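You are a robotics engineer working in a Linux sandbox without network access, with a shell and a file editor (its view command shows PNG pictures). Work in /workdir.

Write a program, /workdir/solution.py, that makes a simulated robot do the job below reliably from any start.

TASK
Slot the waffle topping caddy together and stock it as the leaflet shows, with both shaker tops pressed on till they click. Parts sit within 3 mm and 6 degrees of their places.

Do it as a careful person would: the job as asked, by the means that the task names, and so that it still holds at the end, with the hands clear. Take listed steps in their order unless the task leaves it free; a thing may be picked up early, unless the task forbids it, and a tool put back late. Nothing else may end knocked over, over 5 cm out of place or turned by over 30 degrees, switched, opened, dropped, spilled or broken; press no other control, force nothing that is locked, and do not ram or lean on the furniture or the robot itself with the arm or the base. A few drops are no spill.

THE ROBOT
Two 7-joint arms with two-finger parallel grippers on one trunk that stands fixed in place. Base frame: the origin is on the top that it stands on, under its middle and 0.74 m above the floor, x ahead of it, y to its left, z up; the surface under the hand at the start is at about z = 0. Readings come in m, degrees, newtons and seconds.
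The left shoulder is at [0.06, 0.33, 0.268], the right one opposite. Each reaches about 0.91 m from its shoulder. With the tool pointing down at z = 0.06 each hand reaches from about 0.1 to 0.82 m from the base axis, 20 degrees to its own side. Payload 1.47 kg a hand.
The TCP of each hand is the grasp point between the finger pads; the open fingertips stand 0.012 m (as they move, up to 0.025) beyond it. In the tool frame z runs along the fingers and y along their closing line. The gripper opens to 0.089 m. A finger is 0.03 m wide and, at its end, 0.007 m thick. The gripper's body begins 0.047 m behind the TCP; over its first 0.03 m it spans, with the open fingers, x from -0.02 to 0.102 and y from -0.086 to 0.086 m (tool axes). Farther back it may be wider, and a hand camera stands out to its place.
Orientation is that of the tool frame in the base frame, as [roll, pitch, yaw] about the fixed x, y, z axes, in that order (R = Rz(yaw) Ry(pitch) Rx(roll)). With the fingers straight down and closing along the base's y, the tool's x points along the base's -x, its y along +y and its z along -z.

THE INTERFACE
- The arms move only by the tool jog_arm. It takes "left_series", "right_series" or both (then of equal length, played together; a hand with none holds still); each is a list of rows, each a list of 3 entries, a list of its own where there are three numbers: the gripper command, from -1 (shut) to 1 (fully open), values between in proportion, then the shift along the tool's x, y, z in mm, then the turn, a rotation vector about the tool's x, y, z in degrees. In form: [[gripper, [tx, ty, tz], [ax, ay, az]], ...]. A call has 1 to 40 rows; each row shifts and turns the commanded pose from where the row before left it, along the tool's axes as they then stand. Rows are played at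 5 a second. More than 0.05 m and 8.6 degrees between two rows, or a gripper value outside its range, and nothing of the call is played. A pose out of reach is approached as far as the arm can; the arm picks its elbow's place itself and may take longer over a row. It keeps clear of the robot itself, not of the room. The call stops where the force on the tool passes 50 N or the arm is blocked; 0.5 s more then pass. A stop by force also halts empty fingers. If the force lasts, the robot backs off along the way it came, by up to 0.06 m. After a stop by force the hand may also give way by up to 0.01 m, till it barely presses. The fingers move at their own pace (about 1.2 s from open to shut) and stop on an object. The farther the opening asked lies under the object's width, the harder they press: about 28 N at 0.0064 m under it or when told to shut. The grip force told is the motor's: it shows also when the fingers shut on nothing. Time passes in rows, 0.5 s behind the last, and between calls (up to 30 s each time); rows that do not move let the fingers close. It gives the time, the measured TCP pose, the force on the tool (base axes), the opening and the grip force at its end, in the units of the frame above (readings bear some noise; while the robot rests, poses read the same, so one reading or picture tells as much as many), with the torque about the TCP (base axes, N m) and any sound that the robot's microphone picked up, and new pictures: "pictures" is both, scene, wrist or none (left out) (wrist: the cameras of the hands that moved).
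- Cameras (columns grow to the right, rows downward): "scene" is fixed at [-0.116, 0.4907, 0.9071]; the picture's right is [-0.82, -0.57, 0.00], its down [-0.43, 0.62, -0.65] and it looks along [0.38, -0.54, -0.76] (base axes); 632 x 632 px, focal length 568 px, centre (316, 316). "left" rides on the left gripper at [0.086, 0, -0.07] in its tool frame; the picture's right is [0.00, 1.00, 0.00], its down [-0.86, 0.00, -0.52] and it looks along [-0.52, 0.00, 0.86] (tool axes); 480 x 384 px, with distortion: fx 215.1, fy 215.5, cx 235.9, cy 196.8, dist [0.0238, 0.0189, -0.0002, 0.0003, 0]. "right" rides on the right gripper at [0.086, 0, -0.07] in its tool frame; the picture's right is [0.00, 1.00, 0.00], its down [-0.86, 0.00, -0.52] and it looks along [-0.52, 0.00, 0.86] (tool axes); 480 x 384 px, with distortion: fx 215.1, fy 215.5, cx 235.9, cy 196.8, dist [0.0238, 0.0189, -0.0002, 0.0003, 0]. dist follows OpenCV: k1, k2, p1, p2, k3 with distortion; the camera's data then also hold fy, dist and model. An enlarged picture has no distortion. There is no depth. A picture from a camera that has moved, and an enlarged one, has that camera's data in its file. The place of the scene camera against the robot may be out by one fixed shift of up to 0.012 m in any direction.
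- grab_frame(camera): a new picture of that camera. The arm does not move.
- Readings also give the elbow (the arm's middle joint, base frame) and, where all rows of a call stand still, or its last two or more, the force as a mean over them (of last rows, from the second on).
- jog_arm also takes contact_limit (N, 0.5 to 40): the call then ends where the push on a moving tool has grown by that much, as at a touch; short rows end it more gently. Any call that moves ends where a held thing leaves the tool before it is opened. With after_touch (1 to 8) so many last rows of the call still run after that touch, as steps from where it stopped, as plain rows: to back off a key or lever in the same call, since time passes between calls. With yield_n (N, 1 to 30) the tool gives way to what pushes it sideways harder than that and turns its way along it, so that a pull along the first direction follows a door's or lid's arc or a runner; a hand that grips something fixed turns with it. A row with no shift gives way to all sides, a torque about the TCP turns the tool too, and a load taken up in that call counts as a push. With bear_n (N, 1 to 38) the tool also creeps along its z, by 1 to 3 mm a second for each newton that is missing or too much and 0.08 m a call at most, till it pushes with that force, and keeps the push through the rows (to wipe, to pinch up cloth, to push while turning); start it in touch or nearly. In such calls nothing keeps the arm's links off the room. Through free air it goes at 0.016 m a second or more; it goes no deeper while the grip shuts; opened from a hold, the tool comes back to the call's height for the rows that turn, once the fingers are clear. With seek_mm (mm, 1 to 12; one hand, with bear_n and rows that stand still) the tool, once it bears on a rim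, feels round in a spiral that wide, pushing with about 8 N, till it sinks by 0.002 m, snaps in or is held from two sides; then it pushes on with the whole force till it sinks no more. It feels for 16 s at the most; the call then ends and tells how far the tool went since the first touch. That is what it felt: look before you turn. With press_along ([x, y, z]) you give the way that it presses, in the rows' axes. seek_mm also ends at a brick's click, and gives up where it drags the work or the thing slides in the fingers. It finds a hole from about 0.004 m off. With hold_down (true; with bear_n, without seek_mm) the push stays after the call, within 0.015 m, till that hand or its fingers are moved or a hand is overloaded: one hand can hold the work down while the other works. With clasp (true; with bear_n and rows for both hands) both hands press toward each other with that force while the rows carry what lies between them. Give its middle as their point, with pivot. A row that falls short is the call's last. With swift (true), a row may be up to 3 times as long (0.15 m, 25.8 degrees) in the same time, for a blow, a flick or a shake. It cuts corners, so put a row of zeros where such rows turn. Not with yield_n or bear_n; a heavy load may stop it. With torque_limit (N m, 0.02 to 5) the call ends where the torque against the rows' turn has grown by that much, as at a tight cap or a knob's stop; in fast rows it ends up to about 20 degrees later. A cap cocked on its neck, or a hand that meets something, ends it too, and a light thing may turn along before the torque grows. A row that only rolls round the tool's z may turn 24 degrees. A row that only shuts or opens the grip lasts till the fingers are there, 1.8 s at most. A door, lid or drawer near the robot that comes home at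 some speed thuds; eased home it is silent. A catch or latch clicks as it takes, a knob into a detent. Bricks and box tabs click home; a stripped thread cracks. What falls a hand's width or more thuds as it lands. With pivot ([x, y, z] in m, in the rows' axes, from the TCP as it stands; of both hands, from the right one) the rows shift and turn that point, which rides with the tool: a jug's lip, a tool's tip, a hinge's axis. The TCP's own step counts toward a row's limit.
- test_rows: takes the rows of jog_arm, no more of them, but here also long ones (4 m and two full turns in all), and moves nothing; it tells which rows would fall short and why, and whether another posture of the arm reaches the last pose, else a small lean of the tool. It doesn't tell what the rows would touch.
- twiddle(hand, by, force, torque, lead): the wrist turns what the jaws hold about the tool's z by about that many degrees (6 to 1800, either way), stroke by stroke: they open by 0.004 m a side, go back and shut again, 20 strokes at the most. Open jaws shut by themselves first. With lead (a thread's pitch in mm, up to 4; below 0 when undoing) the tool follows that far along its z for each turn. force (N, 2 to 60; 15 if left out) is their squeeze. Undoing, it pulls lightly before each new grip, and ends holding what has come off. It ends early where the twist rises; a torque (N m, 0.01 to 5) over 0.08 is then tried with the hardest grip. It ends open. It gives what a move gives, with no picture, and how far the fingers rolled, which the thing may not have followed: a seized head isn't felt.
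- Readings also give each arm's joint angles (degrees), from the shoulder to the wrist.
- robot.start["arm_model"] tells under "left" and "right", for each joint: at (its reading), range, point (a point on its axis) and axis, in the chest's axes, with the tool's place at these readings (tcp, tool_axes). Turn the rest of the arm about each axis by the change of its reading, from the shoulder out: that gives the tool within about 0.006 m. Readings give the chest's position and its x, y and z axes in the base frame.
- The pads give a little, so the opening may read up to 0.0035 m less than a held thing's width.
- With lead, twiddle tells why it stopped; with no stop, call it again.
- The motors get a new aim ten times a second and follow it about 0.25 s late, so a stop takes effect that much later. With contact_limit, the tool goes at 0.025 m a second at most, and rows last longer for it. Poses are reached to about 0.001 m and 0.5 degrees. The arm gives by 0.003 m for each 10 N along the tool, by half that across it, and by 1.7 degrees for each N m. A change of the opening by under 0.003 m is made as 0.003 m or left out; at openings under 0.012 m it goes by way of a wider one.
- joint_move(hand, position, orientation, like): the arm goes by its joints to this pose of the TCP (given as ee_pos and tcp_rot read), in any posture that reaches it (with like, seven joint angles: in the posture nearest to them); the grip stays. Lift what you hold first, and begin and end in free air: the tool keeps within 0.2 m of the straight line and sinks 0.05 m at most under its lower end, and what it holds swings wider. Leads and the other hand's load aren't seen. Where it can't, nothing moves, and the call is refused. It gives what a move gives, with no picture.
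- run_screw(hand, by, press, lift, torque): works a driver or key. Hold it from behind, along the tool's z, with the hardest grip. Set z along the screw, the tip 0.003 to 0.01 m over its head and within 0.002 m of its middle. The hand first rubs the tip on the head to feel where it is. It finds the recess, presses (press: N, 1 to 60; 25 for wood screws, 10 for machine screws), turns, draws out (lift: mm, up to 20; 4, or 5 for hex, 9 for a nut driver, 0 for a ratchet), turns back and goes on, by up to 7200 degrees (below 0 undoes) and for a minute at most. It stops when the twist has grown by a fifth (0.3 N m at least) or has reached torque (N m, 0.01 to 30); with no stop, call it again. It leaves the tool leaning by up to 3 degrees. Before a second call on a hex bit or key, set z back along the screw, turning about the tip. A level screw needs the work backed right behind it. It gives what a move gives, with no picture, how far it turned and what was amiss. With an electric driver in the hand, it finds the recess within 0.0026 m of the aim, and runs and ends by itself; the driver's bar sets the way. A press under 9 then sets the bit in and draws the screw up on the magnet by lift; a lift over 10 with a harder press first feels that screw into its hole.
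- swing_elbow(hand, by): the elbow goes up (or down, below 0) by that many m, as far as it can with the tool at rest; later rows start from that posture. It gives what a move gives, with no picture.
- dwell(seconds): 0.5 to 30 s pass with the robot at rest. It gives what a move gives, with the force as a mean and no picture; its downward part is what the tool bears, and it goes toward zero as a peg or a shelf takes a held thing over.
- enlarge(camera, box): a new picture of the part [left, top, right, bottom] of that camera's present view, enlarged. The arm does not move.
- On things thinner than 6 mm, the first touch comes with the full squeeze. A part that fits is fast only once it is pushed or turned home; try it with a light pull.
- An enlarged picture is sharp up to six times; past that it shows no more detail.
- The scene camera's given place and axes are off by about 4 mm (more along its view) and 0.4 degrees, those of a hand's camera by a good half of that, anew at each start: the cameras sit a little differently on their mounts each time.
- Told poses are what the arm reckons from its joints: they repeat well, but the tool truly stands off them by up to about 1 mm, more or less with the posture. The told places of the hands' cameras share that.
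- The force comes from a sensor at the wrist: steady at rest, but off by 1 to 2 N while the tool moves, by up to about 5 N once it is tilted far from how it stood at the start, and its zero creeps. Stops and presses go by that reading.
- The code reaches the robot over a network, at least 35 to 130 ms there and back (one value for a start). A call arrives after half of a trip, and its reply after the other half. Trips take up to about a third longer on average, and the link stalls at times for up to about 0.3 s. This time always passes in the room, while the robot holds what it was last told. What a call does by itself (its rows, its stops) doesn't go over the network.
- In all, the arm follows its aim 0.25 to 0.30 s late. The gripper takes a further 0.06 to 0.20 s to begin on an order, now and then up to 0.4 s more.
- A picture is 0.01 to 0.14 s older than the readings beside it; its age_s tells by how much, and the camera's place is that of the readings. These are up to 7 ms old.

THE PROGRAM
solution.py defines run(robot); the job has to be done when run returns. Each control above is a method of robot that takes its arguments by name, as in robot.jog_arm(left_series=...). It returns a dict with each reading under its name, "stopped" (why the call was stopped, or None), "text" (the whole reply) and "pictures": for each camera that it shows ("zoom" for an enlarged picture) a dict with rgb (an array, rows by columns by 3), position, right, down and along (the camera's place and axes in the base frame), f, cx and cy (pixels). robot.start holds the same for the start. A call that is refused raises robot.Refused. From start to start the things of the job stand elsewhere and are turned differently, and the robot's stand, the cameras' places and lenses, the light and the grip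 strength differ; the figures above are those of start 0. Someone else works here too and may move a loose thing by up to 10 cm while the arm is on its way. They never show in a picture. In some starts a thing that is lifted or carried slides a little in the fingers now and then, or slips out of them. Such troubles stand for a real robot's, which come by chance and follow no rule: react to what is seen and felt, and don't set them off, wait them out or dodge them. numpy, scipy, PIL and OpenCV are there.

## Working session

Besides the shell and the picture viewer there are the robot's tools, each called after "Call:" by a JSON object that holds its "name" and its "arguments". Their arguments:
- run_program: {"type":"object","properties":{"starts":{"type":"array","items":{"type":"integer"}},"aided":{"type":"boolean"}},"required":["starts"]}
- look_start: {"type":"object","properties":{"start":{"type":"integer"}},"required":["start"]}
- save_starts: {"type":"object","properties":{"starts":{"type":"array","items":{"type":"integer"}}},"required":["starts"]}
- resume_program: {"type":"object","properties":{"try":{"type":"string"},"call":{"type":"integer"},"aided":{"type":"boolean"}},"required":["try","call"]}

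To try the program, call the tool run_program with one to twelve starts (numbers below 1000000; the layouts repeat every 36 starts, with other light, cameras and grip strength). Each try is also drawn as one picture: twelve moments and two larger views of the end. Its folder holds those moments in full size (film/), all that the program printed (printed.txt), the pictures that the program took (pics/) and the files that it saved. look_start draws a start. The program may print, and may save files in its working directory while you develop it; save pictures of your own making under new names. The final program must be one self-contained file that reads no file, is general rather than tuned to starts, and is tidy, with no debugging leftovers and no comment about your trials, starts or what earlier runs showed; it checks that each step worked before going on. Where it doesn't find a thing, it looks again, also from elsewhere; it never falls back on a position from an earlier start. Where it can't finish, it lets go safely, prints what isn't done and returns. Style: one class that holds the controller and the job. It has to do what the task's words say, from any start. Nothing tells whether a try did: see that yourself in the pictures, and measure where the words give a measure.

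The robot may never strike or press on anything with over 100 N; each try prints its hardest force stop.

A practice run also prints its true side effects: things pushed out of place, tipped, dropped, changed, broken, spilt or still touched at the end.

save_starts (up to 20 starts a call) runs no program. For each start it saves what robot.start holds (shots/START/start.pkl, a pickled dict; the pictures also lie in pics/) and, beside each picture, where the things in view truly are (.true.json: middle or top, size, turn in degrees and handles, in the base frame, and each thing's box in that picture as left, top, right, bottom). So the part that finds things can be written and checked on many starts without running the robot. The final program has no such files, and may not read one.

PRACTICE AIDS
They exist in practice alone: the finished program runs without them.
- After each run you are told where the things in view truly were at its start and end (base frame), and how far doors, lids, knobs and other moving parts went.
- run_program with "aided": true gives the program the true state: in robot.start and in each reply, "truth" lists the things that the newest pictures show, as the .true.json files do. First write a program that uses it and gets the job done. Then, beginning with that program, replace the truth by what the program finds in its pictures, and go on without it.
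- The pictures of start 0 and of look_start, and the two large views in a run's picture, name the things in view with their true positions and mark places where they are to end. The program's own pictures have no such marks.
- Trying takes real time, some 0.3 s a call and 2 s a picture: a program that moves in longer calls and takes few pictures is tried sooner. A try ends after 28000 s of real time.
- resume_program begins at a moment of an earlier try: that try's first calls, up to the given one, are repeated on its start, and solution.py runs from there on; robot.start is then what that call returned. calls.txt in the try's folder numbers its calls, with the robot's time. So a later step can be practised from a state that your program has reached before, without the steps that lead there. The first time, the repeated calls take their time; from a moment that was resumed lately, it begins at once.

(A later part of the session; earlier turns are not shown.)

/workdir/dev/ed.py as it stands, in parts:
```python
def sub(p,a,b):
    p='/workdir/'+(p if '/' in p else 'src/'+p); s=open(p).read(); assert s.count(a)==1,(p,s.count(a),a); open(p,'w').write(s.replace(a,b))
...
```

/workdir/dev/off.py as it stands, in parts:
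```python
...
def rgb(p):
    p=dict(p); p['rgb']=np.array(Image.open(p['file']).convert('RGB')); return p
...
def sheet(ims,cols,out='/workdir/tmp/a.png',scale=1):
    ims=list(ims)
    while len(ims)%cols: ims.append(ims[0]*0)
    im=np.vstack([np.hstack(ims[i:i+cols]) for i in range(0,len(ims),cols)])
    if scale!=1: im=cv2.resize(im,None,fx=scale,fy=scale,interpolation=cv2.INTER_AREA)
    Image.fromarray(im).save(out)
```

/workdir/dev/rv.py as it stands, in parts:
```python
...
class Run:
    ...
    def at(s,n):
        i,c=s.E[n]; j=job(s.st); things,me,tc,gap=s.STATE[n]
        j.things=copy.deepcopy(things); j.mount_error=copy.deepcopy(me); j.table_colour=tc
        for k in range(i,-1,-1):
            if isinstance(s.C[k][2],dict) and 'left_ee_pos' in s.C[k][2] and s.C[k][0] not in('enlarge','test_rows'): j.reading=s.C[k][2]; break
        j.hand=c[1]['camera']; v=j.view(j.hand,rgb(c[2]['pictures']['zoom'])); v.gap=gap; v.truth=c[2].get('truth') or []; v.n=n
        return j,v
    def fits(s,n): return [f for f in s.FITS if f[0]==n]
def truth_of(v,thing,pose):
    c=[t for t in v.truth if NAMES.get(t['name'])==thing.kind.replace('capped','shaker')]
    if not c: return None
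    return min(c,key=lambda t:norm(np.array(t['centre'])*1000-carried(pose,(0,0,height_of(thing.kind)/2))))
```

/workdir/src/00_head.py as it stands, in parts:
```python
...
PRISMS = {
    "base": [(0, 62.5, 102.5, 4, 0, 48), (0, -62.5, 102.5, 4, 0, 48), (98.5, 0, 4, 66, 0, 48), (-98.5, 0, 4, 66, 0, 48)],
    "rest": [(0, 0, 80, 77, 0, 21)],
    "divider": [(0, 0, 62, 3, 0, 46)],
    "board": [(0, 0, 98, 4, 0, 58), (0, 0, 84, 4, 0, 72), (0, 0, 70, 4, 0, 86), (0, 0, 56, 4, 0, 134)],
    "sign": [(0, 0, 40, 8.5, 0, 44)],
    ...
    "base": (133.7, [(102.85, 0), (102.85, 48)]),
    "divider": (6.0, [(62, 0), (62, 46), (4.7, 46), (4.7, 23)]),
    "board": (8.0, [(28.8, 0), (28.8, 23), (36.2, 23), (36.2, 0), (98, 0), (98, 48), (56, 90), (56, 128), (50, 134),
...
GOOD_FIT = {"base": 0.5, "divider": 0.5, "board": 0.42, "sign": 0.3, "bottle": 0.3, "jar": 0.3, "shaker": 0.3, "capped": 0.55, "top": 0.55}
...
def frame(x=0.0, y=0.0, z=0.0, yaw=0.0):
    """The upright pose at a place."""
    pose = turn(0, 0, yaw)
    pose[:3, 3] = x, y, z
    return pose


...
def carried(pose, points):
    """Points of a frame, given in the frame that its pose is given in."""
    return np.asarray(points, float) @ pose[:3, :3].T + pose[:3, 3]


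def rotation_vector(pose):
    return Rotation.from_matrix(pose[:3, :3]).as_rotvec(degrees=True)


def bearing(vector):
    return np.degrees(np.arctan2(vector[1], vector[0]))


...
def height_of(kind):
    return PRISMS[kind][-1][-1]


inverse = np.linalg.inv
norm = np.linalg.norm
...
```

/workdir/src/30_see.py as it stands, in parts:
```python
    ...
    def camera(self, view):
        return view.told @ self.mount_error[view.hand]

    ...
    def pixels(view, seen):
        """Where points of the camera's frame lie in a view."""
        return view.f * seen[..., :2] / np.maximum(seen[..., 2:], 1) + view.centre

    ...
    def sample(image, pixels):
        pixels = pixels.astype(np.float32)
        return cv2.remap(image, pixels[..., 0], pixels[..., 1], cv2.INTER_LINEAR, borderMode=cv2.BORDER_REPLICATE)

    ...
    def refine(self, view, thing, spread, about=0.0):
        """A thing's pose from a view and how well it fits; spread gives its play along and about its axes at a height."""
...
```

```bash
cd /workdir && cat dev/x_rec.py dev/x_aid.py dev/x5.py dev/x7.py; cat dev/ed.py dev/sm.py
```

```text
import time as _time, pickle as _pickle
_LOG=[]
def LOG(*a):
    _LOG.append(' '.join(str(x) for x in a))
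    with open('log.txt','a') as f: f.write(_LOG[-1]+'\n')
def _strip(r):
    r=dict(r)
    if r.get('pictures'): r['pictures']={k:{a:b for a,b in p.items() if a!='rgb'} for k,p in r['pictures'].items()}
    return r
class Rec:
    def __init__(s,robot): s.robot=robot; s.start=robot.start; s.Refused=robot.Refused; s.calls=[]; s.t=_time.time()
    def __getattr__(s,name):
        f=getattr(s.robot,name)
        def call(**k):
            t=_time.time()
            try: r=f(**k)
            except s.Refused as e:
                s.calls.append((name,k,str(e),_time.time()-t,len(_LOG))); LOG('REFUSED',name,str(e)[:150]); raise
            s.calls.append((name,k,_strip(r),_time.time()-t,len(_LOG))); return r
        return call
    def save(s):
        _pickle.dump((_strip(s.start),s.calls),open('rec.pkl','wb'))
        T={}
        for c in s.calls: T[c[0]]=T.get(c[0],0)+c[3]
        LOG('WALL',round(_time.time()-s.t),{k:(sum(c[0]==k for c in s.calls),round(v)) for k,v in T.items()})
NAMES={'cross divider':'divider','handle board':'board','toppings sign':'sign','shaker top':'top','caddy base':'base','divider rest':'rest','leaflet':'leaflet',
 'sugar shaker':'shaker','cinnamon shaker':'shaker','strawberry sauce bottle':'bottle','caramel sauce bottle':'bottle','sprinkles jar':'jar','blueberry jar':'jar'}
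def tpose(t): return frame(t['centre'][0]*1000,t['centre'][1]*1000,t['foot_top_z'][0]*1000,t['yaw'])
import traceback as _tb
def _r(a,n=1): return np.round(np.asarray(a,float),n).tolist()
class Dev(CaddyJob):
    """logs only; the truth is never used for acting"""
    T=[]
    def L(self,*a): LOG(f"{self.reading['time_s']:.0f}",*a)
    def look(self,hand,points=None):
        v=super().look(hand,points); self.T=self.robot.calls[-1][2].get('truth') or []
        v.n=sum(c[0]=='enlarge' for c in self.robot.calls)-1
        STATE[v.n]=(copy.deepcopy(self.things),copy.deepcopy(self.mount_error),dict(self.table_colour),v.gap); return v
    def terr(self,thing,pose):
        c=[t for t in self.T if NAMES.get(t['name'])==thing.kind.replace('capped','shaker')]
        if not c: return ''
        mid=carried(pose,(0,0,{'bottle':130,'capped':86}.get(thing.kind,height_of(thing.kind))/2))
        t=min(c,key=lambda t:norm(np.array(t['centre'])*1000-mid)); e=(mid-np.array(t['centre'])*1000)@self.tool(self.hand)[:3,:3]
        return f"err {_r(e)}"+(f" {wrapped(bearing(pose[:,0])-t['yaw'],180):.1f}" if thing.kind not in ROUND else '')+(f" TILT {t['tilt']}" if t['tilt'] else '')
    def refine(self,view,thing,spread,about=0.):
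        p,q=super().refine(view,thing,spread,about); d=inverse(thing.pose)@p
        FITS.append((view.n,thing.name,thing.pose,spread,about,p,q))
        self.L(f" #{view.n}",view.hand[0],'held' if about else 'see',thing.name,f"q{q:.2f} d",_r(d[:3,3]),_r(rotation_vector(d)),self.terr(thing,p)); return p,q
    def calibrate(self,hand):
        super().calibrate(hand); e=self.mount_error[hand]; self.L('CAL',hand,hand in self.calibrated,_r(e[:3,3],2),_r(rotation_vector(e),2))
    def choose(self,thing,goals,hands):
        o=super().choose(thing,goals,hands)
        self.L('CHOOSE',thing.name,o and (o.hand,round(float(o.cost),1),o.spin,'lean',round(np.degrees(np.arcsin(o.grasp[2,0])))),_r(thing.pose[:2,3],0)); return o
    def lower(self,hand,depth,stride,limit):
        z=self.aim[hand][2,3]; f=super().lower(hand,depth,stride,limit); t=self.load[hand]
        self.L('  lower',round(depth,1),limit,'free' if f else f'STOP after {z-self.tool(hand)[2,3]:.1f}',t and f'foot {t.pose[2,3]:.1f}' or f'z {self.tool(hand)[2,3]:.1f}'); return f
    def move(self,hand,way,stride=40.,**o):
        try: return super().move(hand,way,stride,**o)
        finally:
            r=self.reading; h=[l for l in r['text'].split('\n') if l.startswith('heard')]
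            if 'bear_n' in o or h or (r['stopped'] and 'changed by as much' not in r['stopped']): self.L('  move',o,h,r[hand+'_contact_force'],round(self.tool(hand)[2,3],1),(r['stopped'] or '')[:110])
    def let_go(self):
        self.L('TROUBLE',_tb.format_exc().strip().split('\n')[-1]); super().let_go()
    def search(self,thing): self.L('SEARCH',thing.name); super().search(thing)
    def fit(self,thing): super().fit(thing); self.L('DONE',thing.name)
    def low_way(self,hand,end):
        W=super().low_way(hand,end); t=self.load[hand]; dz=t.pose[2,3]-self.tool(hand)[2,3]
        self.L('  LOW',self.reaches(hand,W),[round(p[2,3]+dz) for p in W]); return W
    def free(self,thing): self.L('FREE',thing.name); super().free(thing)
    def sight(self,hand,thing,anchor,seat): self.goal=super().sight(hand,thing,anchor,seat); return self.goal
    def insert(self,hand,thing,anchor,seat):
        super().insert(hand,thing,anchor,seat); e=inverse(self.goal[0])@self.tool(hand)@inverse(self.goal[1]); self.L('  MISS',thing.name,_r(e[:3,3]),_r(rotation_vector(e)))
    def park(self,hand):
        if 'sign' in self.things and self.things['sign'].placed and not getattr(self,'ended',0):
            self.ended=1; self.overlook(self.hand,self.things['base'].pose); self.look_at(self.hand,self.things['base'],30); LOG('END',self.T)
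        super().park(hand)
import copy
STATE={}; FITS=[]
def run(robot):
    robot=Rec(robot); j=Dev(robot)
    import builtins; pr=builtins.print
    globals()['print']=lambda *a:(LOG('PRINT',*a),None if a[0].startswith('Trying') else pr(*a))
    try: j.work()
    except Exception as e: LOG(_tb.format_exc()[-1500:]); pr('CRASH',repr(e))
    _pickle.dump((STATE,FITS),open('state.pkl','wb')); robot.save()
DROPS=[]
class Dropped(Exception): pass
class Drop(Dev):
    dropping=False
    def carry(self,hand,pose):
        if not self.dropping: return super().carry(hand,pose)
        th=self.load[hand]; rng=self.rng; high=th.kind in ROUND and rng.random()<.45
        if high:
            way=self.way_to(hand,pose); rows=self.rows(hand,way,42); k=int(len(rows)*rng.uniform(.3,.7))
        else:
            rows=self.rows(hand,self.low_way(hand,pose),35); k=int(len(rows)-rng.uniform(2,7)) if th.kind in ROUND else int(len(rows)*rng.uniform(.15,1))
        rows=rows[:k+2]
        for r in rows[-3:]: r[0]=min(2*(GRIPS[th.kind][0]+22)/89-1,1)
        if len(rows)>40: self.robot.jog_arm(**{hand+'_series':rows[:-40]})
        self.reading=self.robot.jog_arm(**{hand+'_series':rows[-40:]})
        self.aim[hand]=self.tool(hand); self.opening[hand]=GRIPS[th.kind][0]+22; self.load[hand]=None; th.lost=True
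        th.pose=frame(*self.tool(hand)[:2,3]); raise Dropped
    def ring(self,hand,pose):
        over=frame(*pose[:2,3],0,self.polar(hand,pose)[0])
        for x,y in((-40,170),(130,110),(0,0),(130,-110),(-40,-170)):
            if self.overlook(hand,over@frame(x,y)): yield
    def work(self):
        self.rng=np.random.default_rng(int(abs(self.robot.start['right_ee_pos'][1])*1e4)+int(self.robot.start['pictures']['scene']['f']*100))
        self.take_stock(); self.make_room()
        first=int(self.rng.choice([0,0,1,1,2,3,4,6,7,9,9]))
        todo=[n for n in STEPS[first:] if n in STEPS[first:first+3] or n=='sign' or self.rng.random()<.35]
        for name in STEPS[:first]: self.attempt(self.things[name],self.fit)
        self.dropping=True
        for name in todo:
            th=self.things[name]
            try: self.attempt(th,self.bring)
            except Dropped: pass
            hand=self.hand; self.move(hand,[at_height(self.aim[hand],max(self.aim[hand][2,3],200))],10); self.set_fingers(hand,20); self.wait(3)
            N=[];T=[]
            for _ in self.ring(hand,th.pose):
                v=self.look(hand,carried(th.pose,box_points((-200,200),(-200,200),(0,0),999))); N.append(v.n); T+=self.T
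            c=[t for t in T if NAMES.get(t['name'])==th.kind and (name not in STOCK or t['name'][:4]==name[:4])]
            if th.kind in('divider','top'):
                o=[x for x in self.things.values() if x.name!=name and x.name.endswith(name[-3:])]
                c=[t for t in c if all(norm(np.array(t['centre'][:2])*1000-x.pose[:2,3])>6 for x in o)]
            if not c: LOG('DROP',name,'gone'); continue
            t=min(c,key=lambda t:norm(np.array(t['centre'][:2])*1000-th.pose[:2,3])); mid=np.array(t['centre'])*1000; r=max(t['size'])*500+12; M=[]
            for _ in self.ring(hand,frame(*mid)): M.append(self.look(hand,mid+box_points((-r,r),(-r,r),(0,0),999)).n)
            LOG('DROP',name,_r(th.pose[:2,3],0),t['centre'],t['tilt']); DROPS.append((name,N,M,t)); _pickle.dump(DROPS,open('drops.pkl','wb'))
            th.kind='x'+name; PRISMS[th.kind]=[(0,0,0,0,r,mid[2]*2)]; th.pose=frame(*mid[:2]); th.lost=False
Dev=Drop
def sub(p,a,b):
    p='/workdir/'+(p if '/' in p else 'src/'+p); s=open(p).read(); assert s.count(a)==1,(p,s.count(a),a); open(p,'w').write(s.replace(a,b))
def between(p,a,b,new):
    p='/workdir/'+(p if '/' in p else 'src/'+p); s=open(p).read(); i=s.index(a); k=s.index(b,i+1) if b else len(s); open(p,'w').write(s[:i]+new+s[k:])
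"""sm.py RUNPREFIX : compact summary"""
import sys,glob,re,ast,numpy as np
def end(T):
    b=[t for t in T if t['name']=='caddy base']
    if not b: return 'no base'
    b=b[0]; a=np.radians(b['yaw']); Rm=np.array([[np.cos(a),np.sin(a)],[-np.sin(a),np.cos(a)]]); o=[]
    W={'strawberry':[(-65,31.3)],'blueberry':[(0,31.3)],'caramel':[(65,31.3)],'sugar':[(-65,-31.3)],'sprinkles':[(0,-31.3)],'cinnamon':[(65,-31.3)],'shaker':[(-65,-31.3),(65,-31.3)],'cross':[(-32.5,0),(32.5,0)],'handle':[(0,0)],'toppings':[(0,0)]}
    for t in T:
        k=t['name'].split()[0]
        if k in W:
            p=Rm@(np.array(t['centre'][:2])-b['centre'][:2])*1000; e=min((p-w for w in W[k]),key=np.linalg.norm)
            o.append(f"{k[:4]} {e[0]:.1f},{e[1]:.1f} z{t['foot_top_z'][0]*1000:.0f}"+(f" T{t['tilt']}" if t['tilt'] else '')+('!!' if np.linalg.norm(e)>2.4 else ''))
    return ' | '.join(o)
for d in sorted(glob.glob('/workdir/runs/'+sys.argv[1]+'*')):
    try: L=open(d+'/log.txt').read().split('\n')
    except Exception: print(d,'no log'); continue
    print('==',d.split('/')[-1],'done',sum(' DONE ' in l for l in L),'taps',sum('lower 8.5 3 STOP' in l or 'lower 12 3 STOP' in l for l in L),[l.split()[0] for l in L if l[:1].isdigit()][-1],'s',[l.split()[1] for l in L if l.startswith('WALL')])
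    last=None
    for l in L:
        if re.search(r'TROUBLE|FREE|SEARCH|Stopped|Error|thud|CAL \w+ False',l) and not l.startswith('PRINT Trying'):
            l=l.replace('RuntimeError: ','')
            if l.split(' ',1)[-1]!=last: print('  ',l[:130])
            last=l.split(' ',1)[-1]
        if l.startswith('END'): print('  ',end(ast.literal_eval(l[4:])))
```

```bash
cd /workdir && cat dev/drops.py dev/t14.py dev/t13.py dev/rv.py dev/v2.py dev/off.py; ls runs | tail -5; nproc; df -h . | tail -1
```

```text
exec(open('/workdir/dev/rv.py').read())
def alldrops():
    out=[]
    for d in sorted(glob.glob('/workdir/runs/024_*')):
        if os.path.exists(d+'/drops.pkl'):
            R=Run(d)
            for name,N,M,t in pickle.load(open(d+'/drops.pkl','rb')):
                PRISMS['x'+name]=[(0,0,0,0,1,1)]; out.append((R,name,N,M,t))
    return out
exec(open('/workdir/dev/drops.py').read())
import time
ims=[]; known={}; sel=[int(a) for a in sys.argv[1:]]
if os.path.exists('/workdir/tmp/known.pkl'): known=pickle.load(open('/workdir/tmp/known.pkl','rb'))
for i,(R,name,N,M,t) in enumerate(alldrops()):
    if sel and i not in sel or 'top' in name: continue
    j,_=R.at(N[0]); V=[R.at(n)[1] for n in N]; W=[R.at(n)[1] for n in M]; th=j.things[name]
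    for h in HANDS: j.things[h+' arm'].colour='white'
    for o in list(j.things.values()):
        if o.kind[0]=='x':
            if (R.d,o.name) in known: o.kind,o.pose=known[R.d,o.name]
            else: del j.things[o.name]
    T=np.zeros((431,243),np.uint8); T[5:425,38:215]=1; j.bare_table=4*cv2.distanceTransform(T,cv2.DIST_L2,5)
    x,y=th.pose[:2,3]; t0=time.time(); P=j.fallen_candidates(V,th,((x-240,y-240),(x+240,y+240))); t1=time.time()
    def d(p): return f"{np.round(carried(p,(0,0,height_of(th.kind)/2))-np.array(t['centre'])*1000).astype(int)} t{slant(p):.0f}"
    h=height_of(th.kind)*(.85 if th.kind=='bottle' else 1); res=[]
    for p in P[:2]+[P[0]@frame(z=h)@turn(0,180,0)]:
        pl=lambda v:(p@frame(z=h/2)@nudge(v)@frame(z=-h/2),j.mount_error[j.hand])
        v,q=j.match(W,th,pl,(8,8,8,8,8,8 if th.kind in PLATES else .01),search=False); res.append((q,pl(v)[0]))
    q,p=max(res,key=lambda r:r[0]); known[R.d,name]=(th.kind,p)
    print(i,name[:12],'tilt',t['tilt'],f'| s{j.scores[0]:.2f} n{len(P)}',d(P[0]),'| fit',d(p),[round(r[0],2) for r in res],f'{t1-t0:.0f}s {time.time()-t1:.0f}s',flush=True)
    ims.append(draw(j,W[0],th,p,f'{i}'))
pickle.dump(known,open('/workdir/tmp/known.pkl','wb'))
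sheet(ims[:12],4,scale=.7)
exec(open('/workdir/dev/drops.py').read())
ims=[]
R=Run('/workdir/runs/024_start60')
for n in (21,39):
    j,v=R.at(n); ims.append(draw(j,v,j.things['sign'],R.fits(n)[0][5],str(n)))
for i,(R,name,N,M,t) in enumerate(alldrops()):
    if t['tilt'] and len(ims)<20 and i not in(4,30,36,14): ims.append(cv2.putText(R.at(M[0])[1].rgb.astype(np.uint8).copy(),f'{i} {name}',(4,20),0,.8,(255,255,0),2))
sheet(ims,5,scale=.58)
"""replay helpers: R=Run(dir); j,v=R.at(n)"""
exec(open('/workdir/dev/off.py').read())
import copy
class Run:
    def __init__(s,d):
        s.d=d; s.st,s.C=loadrun(d); s.STATE,s.FITS=pickle.load(open(d+'/state.pkl','rb'))
        s.E=[(i,c) for i,c in enumerate(s.C) if c[0]=='enlarge']
    def at(s,n):
        i,c=s.E[n]; j=job(s.st); things,me,tc,gap=s.STATE[n]
        j.things=copy.deepcopy(things); j.mount_error=copy.deepcopy(me); j.table_colour=tc
        for k in range(i,-1,-1):
            if isinstance(s.C[k][2],dict) and 'left_ee_pos' in s.C[k][2] and s.C[k][0] not in('enlarge','test_rows'): j.reading=s.C[k][2]; break
        j.hand=c[1]['camera']; v=j.view(j.hand,rgb(c[2]['pictures']['zoom'])); v.gap=gap; v.truth=c[2].get('truth') or []; v.n=n
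        return j,v
    def fits(s,n): return [f for f in s.FITS if f[0]==n]
def truth_of(v,thing,pose):
    c=[t for t in v.truth if NAMES.get(t['name'])==thing.kind.replace('capped','shaker')]
    if not c: return None
    return min(c,key=lambda t:norm(np.array(t['centre'])*1000-carried(pose,(0,0,height_of(thing.kind)/2))))
"""v2.py RUN n n n ... : overlay of the fits"""
exec(open('/workdir/dev/rv.py').read())
R=Run('/workdir/runs/'+sys.argv[1]); ims=[]
for a in sys.argv[2:]:
    if '_' in a: R=Run('/workdir/runs/'+a); continue
    n=int(a); j,v=R.at(n); F=R.fits(n)
    if not F: ims.append(cv2.putText(v.rgb.astype(np.uint8).copy(),f'#{n}',(4,14),0,.5,(255,255,0),1)); continue
    _,name,p0,spread,about,p,q=F[-1]; th=j.things[name]
    ims.append(draw(j,v,th,p,f'#{n} {name} q{q:.2f}'))
print(ims[0].shape); sheet([cv2.resize(i,(640,512)) for i in ims],3 if len(ims)>4 else 2)
"""offline helpers"""
import sys; sys.path.insert(0,"/workdir/dev")
import sys,os,glob,pickle,subprocess,numpy as np,cv2,types
from PIL import Image
np.set_printoptions(precision=2,suppress=True,linewidth=200)
src=''.join(open(f).read() for f in sorted(glob.glob('/workdir/src/*.py')))
exec(compile(src,'/workdir/tmp/built.py','exec'),globals()); open('/workdir/tmp/built.py','w').write(src)
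exec(open('/workdir/dev/x_aid.py').read(),globals())
COL={'base':'brown','divider':'wood','board':'wood','sign':'green','cinnamon':'brown','strawberry':'red','caramel':'orange','sprinkles':'pink','blueberry':'blue'}
def loadrun(d):
    st,C=pickle.load(open(d+'/rec.pkl','rb'))
    F=sorted(glob.glob(d+'/pics/*.png'),key=lambda f:int(f.split('/')[-1].split('_')[0]))
    for h in st['pictures']: st['pictures'][h]['rgb']=np.array(Image.open(f'{d}/pics/000_{h}.png').convert('RGB'))
    F=[f for f in F if not f.split('/')[-1].startswith('000')]; k=0
    for c in C:
        if isinstance(c[2],dict) and c[2].get('pictures'):
            for p in c[2]['pictures'].values():
                if k<len(F): p['file']=F[k]
                k+=1
    return st,C
def rgb(p):
    p=dict(p); p['rgb']=np.array(Image.open(p['file']).convert('RGB')); return p
def job(st,cls=None):
    return (cls or CaddyJob)(types.SimpleNamespace(start=st))
def draw(j,v,thing,pose,tag='',lowest=0):
    im=v.rgb.astype(np.uint8).copy(); m=thing.kind!='top' and j.measure(v,thing,pose,1.5)
    if thing.kind=='top':
        a=np.arange(0,6.28,.1); cv2.polylines(im,[j.pixels(v,carried(inverse(j.camera(v))@pose,np.c_[9.1*np.cos(a),9.1*np.sin(a),0*a+17])).round().astype(np.int32)],True,(0,255,0))
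    if m:
        sup=(m.strength*np.exp(-(m.offset/max(.4*m.scale,.9))**2/2)).max(1)
        for p,s in zip(m.at,sup): cv2.circle(im,(int(round(p[0])),int(round(p[1]))),1,(0,255,0) if s>.4 else (255,255,0) if s>.15 else (255,0,255),-1)
    cv2.putText(im,tag,(4,14),0,.5,(255,255,0),1); return im
def sheet(ims,cols,out='/workdir/tmp/a.png',scale=1):
    ims=list(ims)
    while len(ims)%cols: ims.append(ims[0]*0)
    im=np.vstack([np.hstack(ims[i:i+cols]) for i in range(0,len(ims),cols)])
    if scale!=1: im=cv2.resize(im,None,fx=scale,fy=scale,interpolation=cv2.INTER_AREA)
    Image.fromarray(im).save(out)
024_start64
024_start66
024_start67
024_start68
024_start69
2
/dev/vda        252G  2.8G   79G   4% /
```

```bash
cd /workdir
cp -r src tmp/src_ctx5
cat > dev/t15.py <<'E'
"""regression of fits: t15.py RUNGLOB"""
exec(open('/workdir/dev/rv.py').read())
import collections
S=collections.defaultdict(list)
for d in sum([sorted(glob.glob('/workdir/runs/'+a+'*')) for a in sys.argv[1:]],[]):
    R=Run(d)
    for n,name,p0,spread,about,p,q in R.FITS:
        j,v=R.at(n); th=j.things[name]; th.pose=p0
        if th.kind not in PRISMS or any(o.kind not in PRISMS for o in j.things.values()): continue
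        p2,q2=j.refine(v,th,spread,about); e=inverse(p)@p2
        S[th.kind,bool(about)].append((q,q2,norm(e[:3,3]),norm(rotation_vector(e))))
        if (q>=GOOD_FIT[th.kind])!=(q2>=GOOD_FIT[th.kind]) or (q>=GOOD_FIT[th.kind] and norm(e[:2,3])>1): print(d[-7:],n,name,about,f'{q:.2f} {q2:.2f}',e[:3,3])
for k,a in sorted(S.items()):
    a=np.array(a); print(k,len(a),'q',np.percentile(a[:,0],[0,10,50]),np.percentile(a[:,1],[0,10,50]),'d',np.percentile(a[:,2],[50,90,100]),np.percentile(a[:,3],[50,100]))
E
time python dev/t15.py 023_start41 023_start45 023_start48 023_start55 023_start70
```

```text
start41 14 first divider 0.0 0.77 0.71 [1.12 0.19 2.89]
start41 47 first divider 0.0 0.90 0.83 [ 1.76 -0.02  0.  ]
start41 48 first divider 0.0 0.90 0.84 [ 1.88 -0.02  0.  ]
start41 52 first divider 0.0 0.94 0.87 [1.27 0.01 0.  ]
start41 58 second divider 0.0 0.96 0.87 [1.29 0.01 0.  ]
start45 48 first divider 0.0 0.91 0.85 [ 1.79 -0.    0.  ]
start45 52 first divider 0.0 0.94 0.87 [ 1.31 -0.01  0.  ]
start48 52 first divider 0.0 0.21 0.63 [-0.97  0.13  0.  ]
start55 47 first divider 0.0 0.91 0.86 [-1.17 -0.01  0.  ]
start55 48 first divider 0.0 0.90 0.85 [-1.15 -0.01  0.  ]
start55 52 first divider 0.0 0.94 0.88 [1.36 0.   0.  ]
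start70 39 first divider 0.0 0.93 0.86 [-1.09  0.    0.  ]
('base', False) 120 q [0.5  0.71 0.78] [0.5  0.71 0.78] d [0. 0. 0.] [0. 0.]
('board', False) 72 q [0.   0.03 0.09] [0.   0.03 0.09] d [ 0.2  10.38 29.21] [0.08 7.41]
('board', True) 3 q [0.87 0.88 0.92] [0.9  0.91 0.92] d [0.03 0.06 0.07] [0.01 0.02]
('bottle', False) 34 q [0.41 0.42 0.47] [0.41 0.42 0.47] d [0.   0.   0.07] [0. 0.]
('bottle', True) 13 q [0.43 0.48 0.55] [0.43 0.48 0.55] d [0.   0.11 0.26] [0.   0.18]
('capped', False) 12 q [1. 1. 1.] [1. 1. 1.] d [0. 0. 0.] [0. 0.]
('capped', True) 1 q [1. 1. 1.] [1. 1. 1.] d [0. 0. 0.] [0. 0.]
('divider', False) 115 q [0.03 0.06 0.2 ] [0.01 0.04 0.17] d [ 1.05  9.22 19.64] [0.03 8.48]
('divider', True) 9 q [0.84 0.88 0.94] [0.76 0.83 0.88] d [2.9  3.46 3.48] [0.4  0.62]
('jar', False) 34 q [0.37 0.43 0.47] [0.38 0.43 0.47] d [0.   0.07 0.46] [0. 0.]
('jar', True) 12 q [0.5  0.53 0.55] [0.5  0.53 0.55] d [0. 0. 0.] [0. 0.]
('shaker', False) 40 q [0.52 0.55 0.64] [0.52 0.55 0.64] d [0.   0.01 0.1 ] [0. 0.]
('shaker', True) 12 q [0.55 0.55 0.63] [0.55 0.55 0.63] d [0. 0. 0.] [0. 0.]
('sign', False) 13 q [0.53 0.57 0.68] [0.53 0.57 0.68] d [0. 0. 0.] [0. 0.]
('sign', True) 2 q [0.61 0.63 0.69] [0.61 0.63 0.69] d [0. 0. 0.] [0. 0.]
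('top', False) 27 q [1. 1. 1.] [1. 1. 1.] d [0. 0. 0.] [0. 0.]
('top', True) 13 q [0.  0.2 1. ] [0.  0.2 1. ] d [0. 0. 0.] [0. 0.]
real	0m26.012s
user	0m42.999s
sys	0m2.279s
```

```bash
cd /workdir && grep -n -A8 "^PLATES" tmp/src_ctx4/00_head.py; diff tmp/src_ctx4/30_see.py src/30_see.py; python dev/v2.py 023_start41 47 48 52 58
```

```text
59:PLATES = {
60-    "base": (133.0, [(102.5, 0), (102.5, 48)]),
61-    "divider": (6.0, [(62, 0), (62, 46)]),
62-    "board": (8.0, [(98, 0), (98, 48), (56, 90), (56, 128), (50, 134)]),
63-    "sign": (17.0, [(40, 0), (40, 44)]),
64-}
65-PROFILES = {
66-    "shaker": [(24, 0), (24, 74), (18.8, 74), (18.8, 84), (17.8, 86)],
67-    "jar": [(24, 0), (24, 71), (22, 73), (22, 85), (20.7, 87)],
76c76
<             corners = np.array([(94.5, 58.5, RIM), (-94.5, 58.5, RIM), (-94.5, -58.5, RIM), (94.5, -58.5, RIM)])
---
>             corners = np.array([(x * INNER_X, y * INNER_Y, RIM) for x, y in ((1, 1), (-1, 1), (-1, -1), (1, -1))])
82c82
<             count = max(int(length / (1.2 if length < 20 and kind in PLATES else 3)), 1)
---
>             count = max(int(length / (1.2 if length < 20 and kind in PLATES else 3)), 1) * bool(start[0] or end[0])
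87c87,94
<     def within(kind, points):
---
>     @lru_cache
>     def section(kind):
>         """A map, four cells to the mm, of the half outline of a thing."""
>         half = PLATES[kind][1] if kind in PLATES else PROFILES[kind]
>         corners = np.rint(4 * (np.array([(0, half[0][1]), *half, (0, half[-1][1])]) + (0, 1))).astype(np.int32)
>         return cv2.erode(cv2.fillPoly(np.zeros((560, 560), np.uint8), [corners], 1), np.ones((3, 3))) > 0
> 
>     def within(self, kind, points):
90,92c97,98
<         halves, heights = zip(*(PLATES[kind][1] if kind in PLATES else PROFILES[kind]))
<         half = np.interp(z + 0.3, heights, halves, 0, 0) - 0.3
<         return (np.abs(x) < half) & (np.abs(y) < PLATES[kind][0] / 2 - 0.3) if kind in PLATES else np.hypot(x, y) < half
---
>         cells = np.clip(np.rint(4 * np.array([z + 1, np.abs(x) if kind in PLATES else np.hypot(x, y)])), 0, 559).astype(int)
>         return self.section(kind)[tuple(cells)] & (kind in ROUND or np.abs(y) < PLATES[kind][0] / 2 - 0.3)
102c108
<         covered |= (carried(pose, rays)[..., 2] < height_of("rest")) & (thing.colour == "wood")
---
>         covered |= (carried(pose, rays)[..., 2] < height_of("rest")) & (thing.colour == "wood" and slant(pose) < 10)
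144c150,151
<             like, light = self.likeness(view.hand, profile, thing.colour, faint=True), np.log(profile.mean(2) + 4)
---
>             glare, light = ramp(profile[..., 0], 244, 252), np.log(profile.mean(2) + 4)
>             like = np.maximum(self.likeness(view.hand, profile, thing.colour, faint=True), glare * (thing.colour == "wood"))
164c171
<         for window in ((None, 1.5, 0.7, 0.4) if search else (3.0, 1.5, 0.7, 0.4)):
---
>         for window in ((None, 1.5, 0.7, 0.4) if search else (3.0, 3.0, 1.5, 0.7, 0.4)):
(384, 480, 3)
```

View /workdir/tmp/a.png

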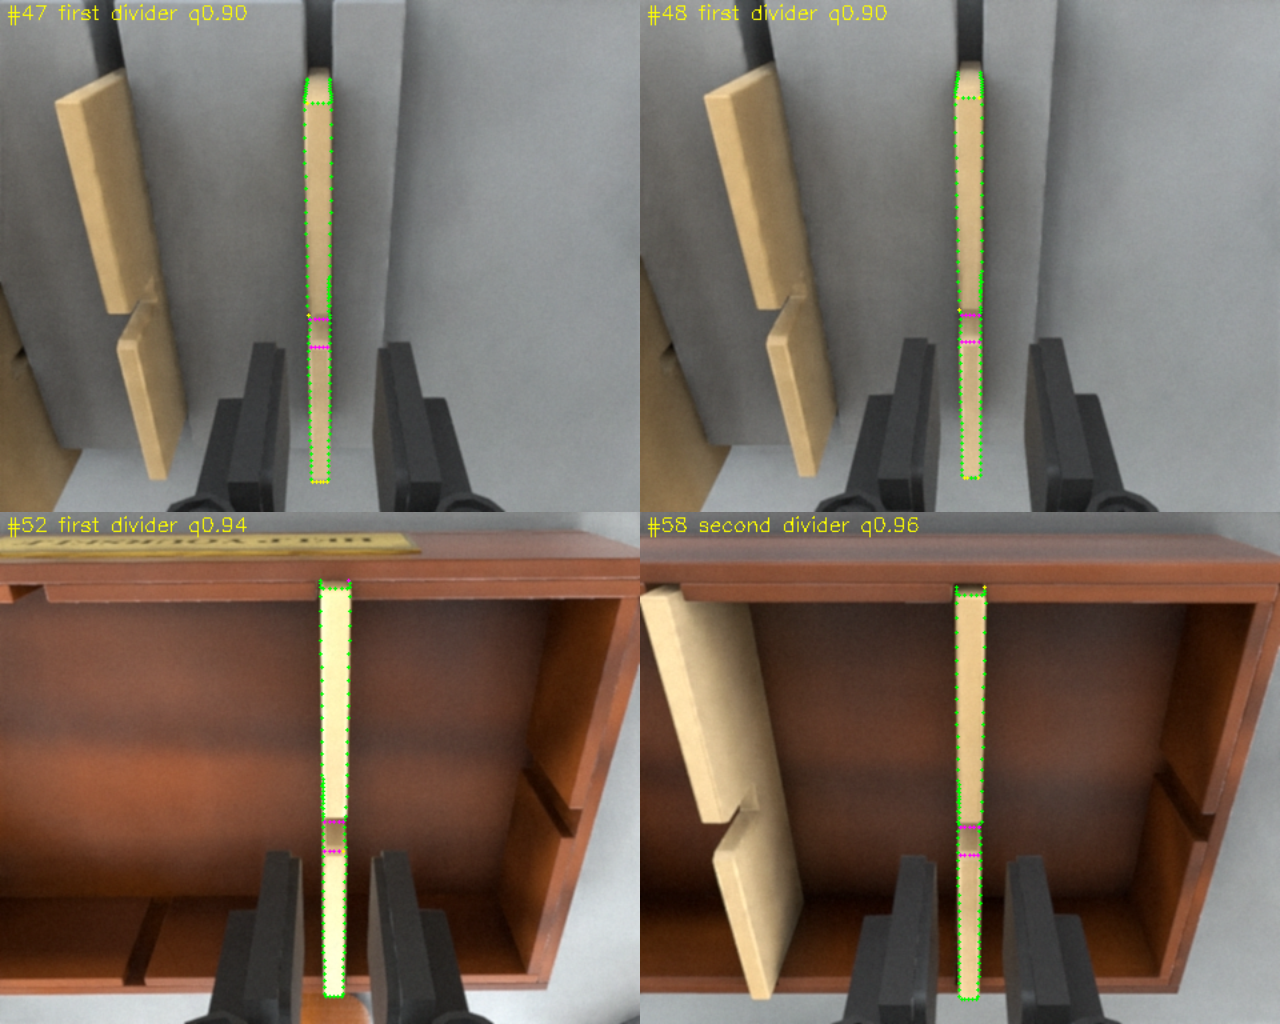

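```bash
cd /workdir && cat > tmp/q.py <<'E'
exec(open('/workdir/dev/rv.py').read())
R=Run('/workdir/runs/023_start41'); ims=[]
for n in (47,49,52,58):
    j,v=R.at(n); _,name,p0,spread,about,p,q=R.fits(n)[-1]; th=j.things[name]
    im=cv2.resize(v.rgb.astype(np.uint8),None,fx=6,fy=6,interpolation=cv2.INTER_CUBIC)
    P=j.pixels(v,carried(inverse(j.camera(v))@p,[(x,y,46) for x in(-4.7,4.7,0) for y in(-4,4)]))
    for a in P: cv2.circle(im,tuple(((a+.5)*6).astype(int).tolist()),2,(0,255,0),-1)
    c=(P.mean(0)*6).astype(int); im=np.pad(im,((200,200),(200,200),(0,0))); ims.append(im[c[1]:c[1]+400,c[0]+50:c[0]+350])
    xs=np.arange(-12,12.1,.5); pr=j.sample(v.rgb,j.pixels(v,carried(inverse(j.camera(v))@p,np.c_[xs,0*xs,0*xs+46]))[None])[0].mean(1)
    print(n,about,carried(inverse(p),j.camera(v)[:3,3]),pr.round().astype(int))
    t=truth_of(v,th,p); print(np.array(t['centre'])*1000-carried(p,(0,0,23)),t['size'])
sheet(ims,4)
E
python tmp/q.py
```

```text
47 0.0 [ 88.08  -1.38 168.01] [161 160 162 162 160 157 158 159 157 156 154 155 164 178 183 182 179 176 171 164 154 147 144 143 142 139 135 133 131 130 131 130 130 127 125 126 128 139 150 152 153 152 151 153 154 153 156 157 159]
[ 0.38 -0.46  0.  ] [0.124, 0.006, 0.046]
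49 30 [ 86.6    1.22 126.52] [93 90 89 87 85 83 81 81 80 78 78 75 63 40 20 13 13 15 15 15 15 18 19 20 18 15 15 14 12 13 12 10  9  9 11 11 18 35 46 49 48 50 53 53 56 55 57 59 62]
[-0.87  0.17  0.08] [0.124, 0.006, 0.046]
52 0.0 [ 86.72   1.88 167.2 ] [233 232 234 234 234 232 231 231 230 229 227 219 191 174 176 176 176 174 163 147 138 137 134 132 131 130 125 123 122 119 119 119 117 115 112 116 170 221 228 226 224 224 226 228 227 227 225 224 224]
[-0.18  0.39  0.  ] [0.124, 0.006, 0.046]
58 0.0 [ 87.83   1.6  167.9 ] [179 180 178 176 176 178 178 175 175 175 174 176 179 180 179 179 176 170 155 141 138 137 133 131 130 129 127 128 125 123 121 120 119 119 116 126 158 180 180 180 184 181 180 180 181 182 182 181 180]
[-0.45 -0.48  0.  ] [0.124, 0.006, 0.046]
```

View /workdir/tmp/a.png

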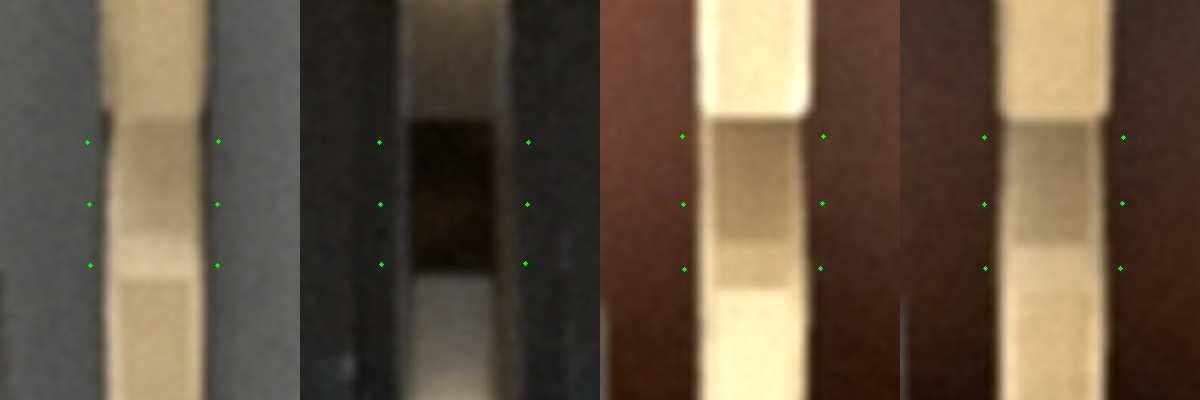

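```bash
cd /workdir && cat > tmp/e.py <<'E'
exec(open('/workdir/dev/ed.py').read())
sub('00_head.py','(62, 46), (4.7, 46), (4.7, 23)]','(62, 46), (6.2, 46), (4.7, 43.7), (4.7, 23)]')
E
python tmp/e.py; time python dev/t15.py 023
```

```text
start48 52 first divider 0.0 0.21 0.65 [-3.86  0.11  0.  ]
start49 58 second divider 0.0 0.92 0.91 [-1.07 -0.    0.  ]
start55 58 second divider 0.0 0.94 0.90 [-1.04 -0.01  0.  ]
start70 50 second divider 0.0 0.93 0.91 [-1.13  0.    0.  ]
('base', False) 408 q [0.5  0.67 0.78] [0.5  0.67 0.78] d [0. 0. 0.] [0. 0.]
('board', False) 109 q [0.   0.04 0.48] [0.   0.04 0.52] d [ 0.06  5.32 29.21] [0.02 7.41]
('board', True) 10 q [0.63 0.81 0.88] [0.86 0.88 0.9 ] d [0.04 0.4  0.74] [0.01 0.21]
('bottle', False) 112 q [0.37 0.42 0.47] [0.38 0.42 0.47] d [0.   0.01 0.07] [0. 0.]
('bottle', True) 45 q [0.43 0.5  0.55] [0.43 0.5  0.55] d [0.   0.04 0.26] [0.   0.18]
('capped', False) 44 q [1. 1. 1.] [1. 1. 1.] d [0. 0. 0.] [0. 0.]
('capped', True) 3 q [1. 1. 1.] [1. 1. 1.] d [0. 0. 0.] [0. 0.]
('divider', False) 171 q [0.03 0.06 0.74] [0.01 0.05 0.7 ] d [ 0.38 10.96 19.39] [0.01 9.19]
('divider', True) 28 q [0.67 0.83 0.93] [0.73 0.85 0.9 ] d [0.81 1.48 3.27] [0.11 0.54]
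('jar', False) 112 q [0.37 0.43 0.47] [0.38 0.43 0.47] d [0.   0.06 0.46] [0. 0.]
('jar', True) 44 q [0.45 0.49 0.55] [0.45 0.49 0.55] d [0. 0. 0.] [0. 0.]
('shaker', False) 126 q [0.45 0.54 0.65] [0.45 0.54 0.65] d [0.   0.01 0.18] [0. 0.]
('shaker', True) 40 q [0.46 0.55 0.59] [0.46 0.55 0.59] d [0. 0. 0.] [0. 0.]
('sign', False) 48 q [0.52 0.57 0.71] [0.52 0.57 0.71] d [0. 0. 0.] [0. 0.]
('sign', True) 9 q [0.53 0.56 0.68] [0.53 0.56 0.68] d [0. 0. 0.] [0. 0.]
('top', False) 83 q [1. 1. 1.] [1. 1. 1.] d [0. 0. 0.] [0. 0.]
('top', True) 43 q [0. 1. 1.] [0. 1. 1.] d [0. 0. 0.] [0. 0.]
real	1m1.506s
user	1m42.182s
sys	0m3.903s
```

```bash
cd /workdir && cat > tmp/q.py <<'E'
exec(open('/workdir/dev/rv.py').read())
import collections
S=collections.defaultdict(list)
for d in sorted(glob.glob('/workdir/runs/023*')):
    R=Run(d)
    for n,name,p0,spread,about,p,q in R.FITS:
        j,v=R.at(n); th=j.things[name]; th.pose=p0
        if th.kind=='top' and q<.6: print(d[-7:],n,name,spread,q)
        if th.kind not in('divider','board') or q<.5 or spread[2]==7: continue
        p2,q2=j.refine(v,th,spread,about); t=truth_of(v,th,p)
        e=[carried(inverse(x),np.array(t['centre'])*1000)-(0,0,height_of(th.kind)/2) for x in(p,p2)]
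        s=np.sign(carried(inverse(p),j.camera(v)[:3,3])[0])
        S[th.kind,bool(about)].append(np.r_[e[0]*(s,s,1),e[1]*(s,s,1),rotation_vector(inverse(frame(yaw=bearing(p[:,0])))@p)[1]*s,rotation_vector(inverse(frame(yaw=bearing(p[:,0])))@p2)[1]*s])
for k,a in sorted(S.items()):
    a=np.array(a); print(k,len(a),'\n mean',a.mean(0),'\n sd',a.std(0),'\n max',np.abs(a).max(0))
E
python tmp/q.py
```

```text
start70 38 second shaker top (6, 1, 8, 0, 2, 0.0) 0.0
start70 38 second shaker top (12, 1, 14, 0, 12, 0.0) 0.0
('board', False) 43 
 mean [-0.02  0.01 -0.   -0.02  0.   -0.   -0.01 -0.01] 
 sd [0.52 0.44 0.02 0.51 0.44 0.02 0.04 0.04] 
 max [1.42 1.33 0.11 1.42 1.33 0.11 0.2  0.2 ]
('board', True) 10 
 mean [ 0.37 -0.47 -0.    0.37 -0.49 -0.01  0.06  0.06] 
 sd [0.35 0.42 0.38 0.35 0.4  0.49 0.17 0.17] 
 max [0.79 1.03 0.58 0.8  1.03 0.97 0.37 0.37]
('divider', False) 68 
 mean [-0.   -0.08  0.    0.1  -0.08  0.    0.    0.  ] 
 sd [0.71 0.4  0.   0.56 0.4  0.   0.   0.  ] 
 max [1.66 1.26 0.   1.74 1.26 0.   0.   0.  ]
('divider', True) 28 
 mean [ 0.44  0.04 -0.49  0.62  0.04  0.42 -0.09 -0.18] 
 sd [0.36 0.43 0.8  0.36 0.43 0.58 0.35 0.33] 
 max [1.2  0.78 2.93 1.31 0.78 1.99 0.89 0.84]
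```

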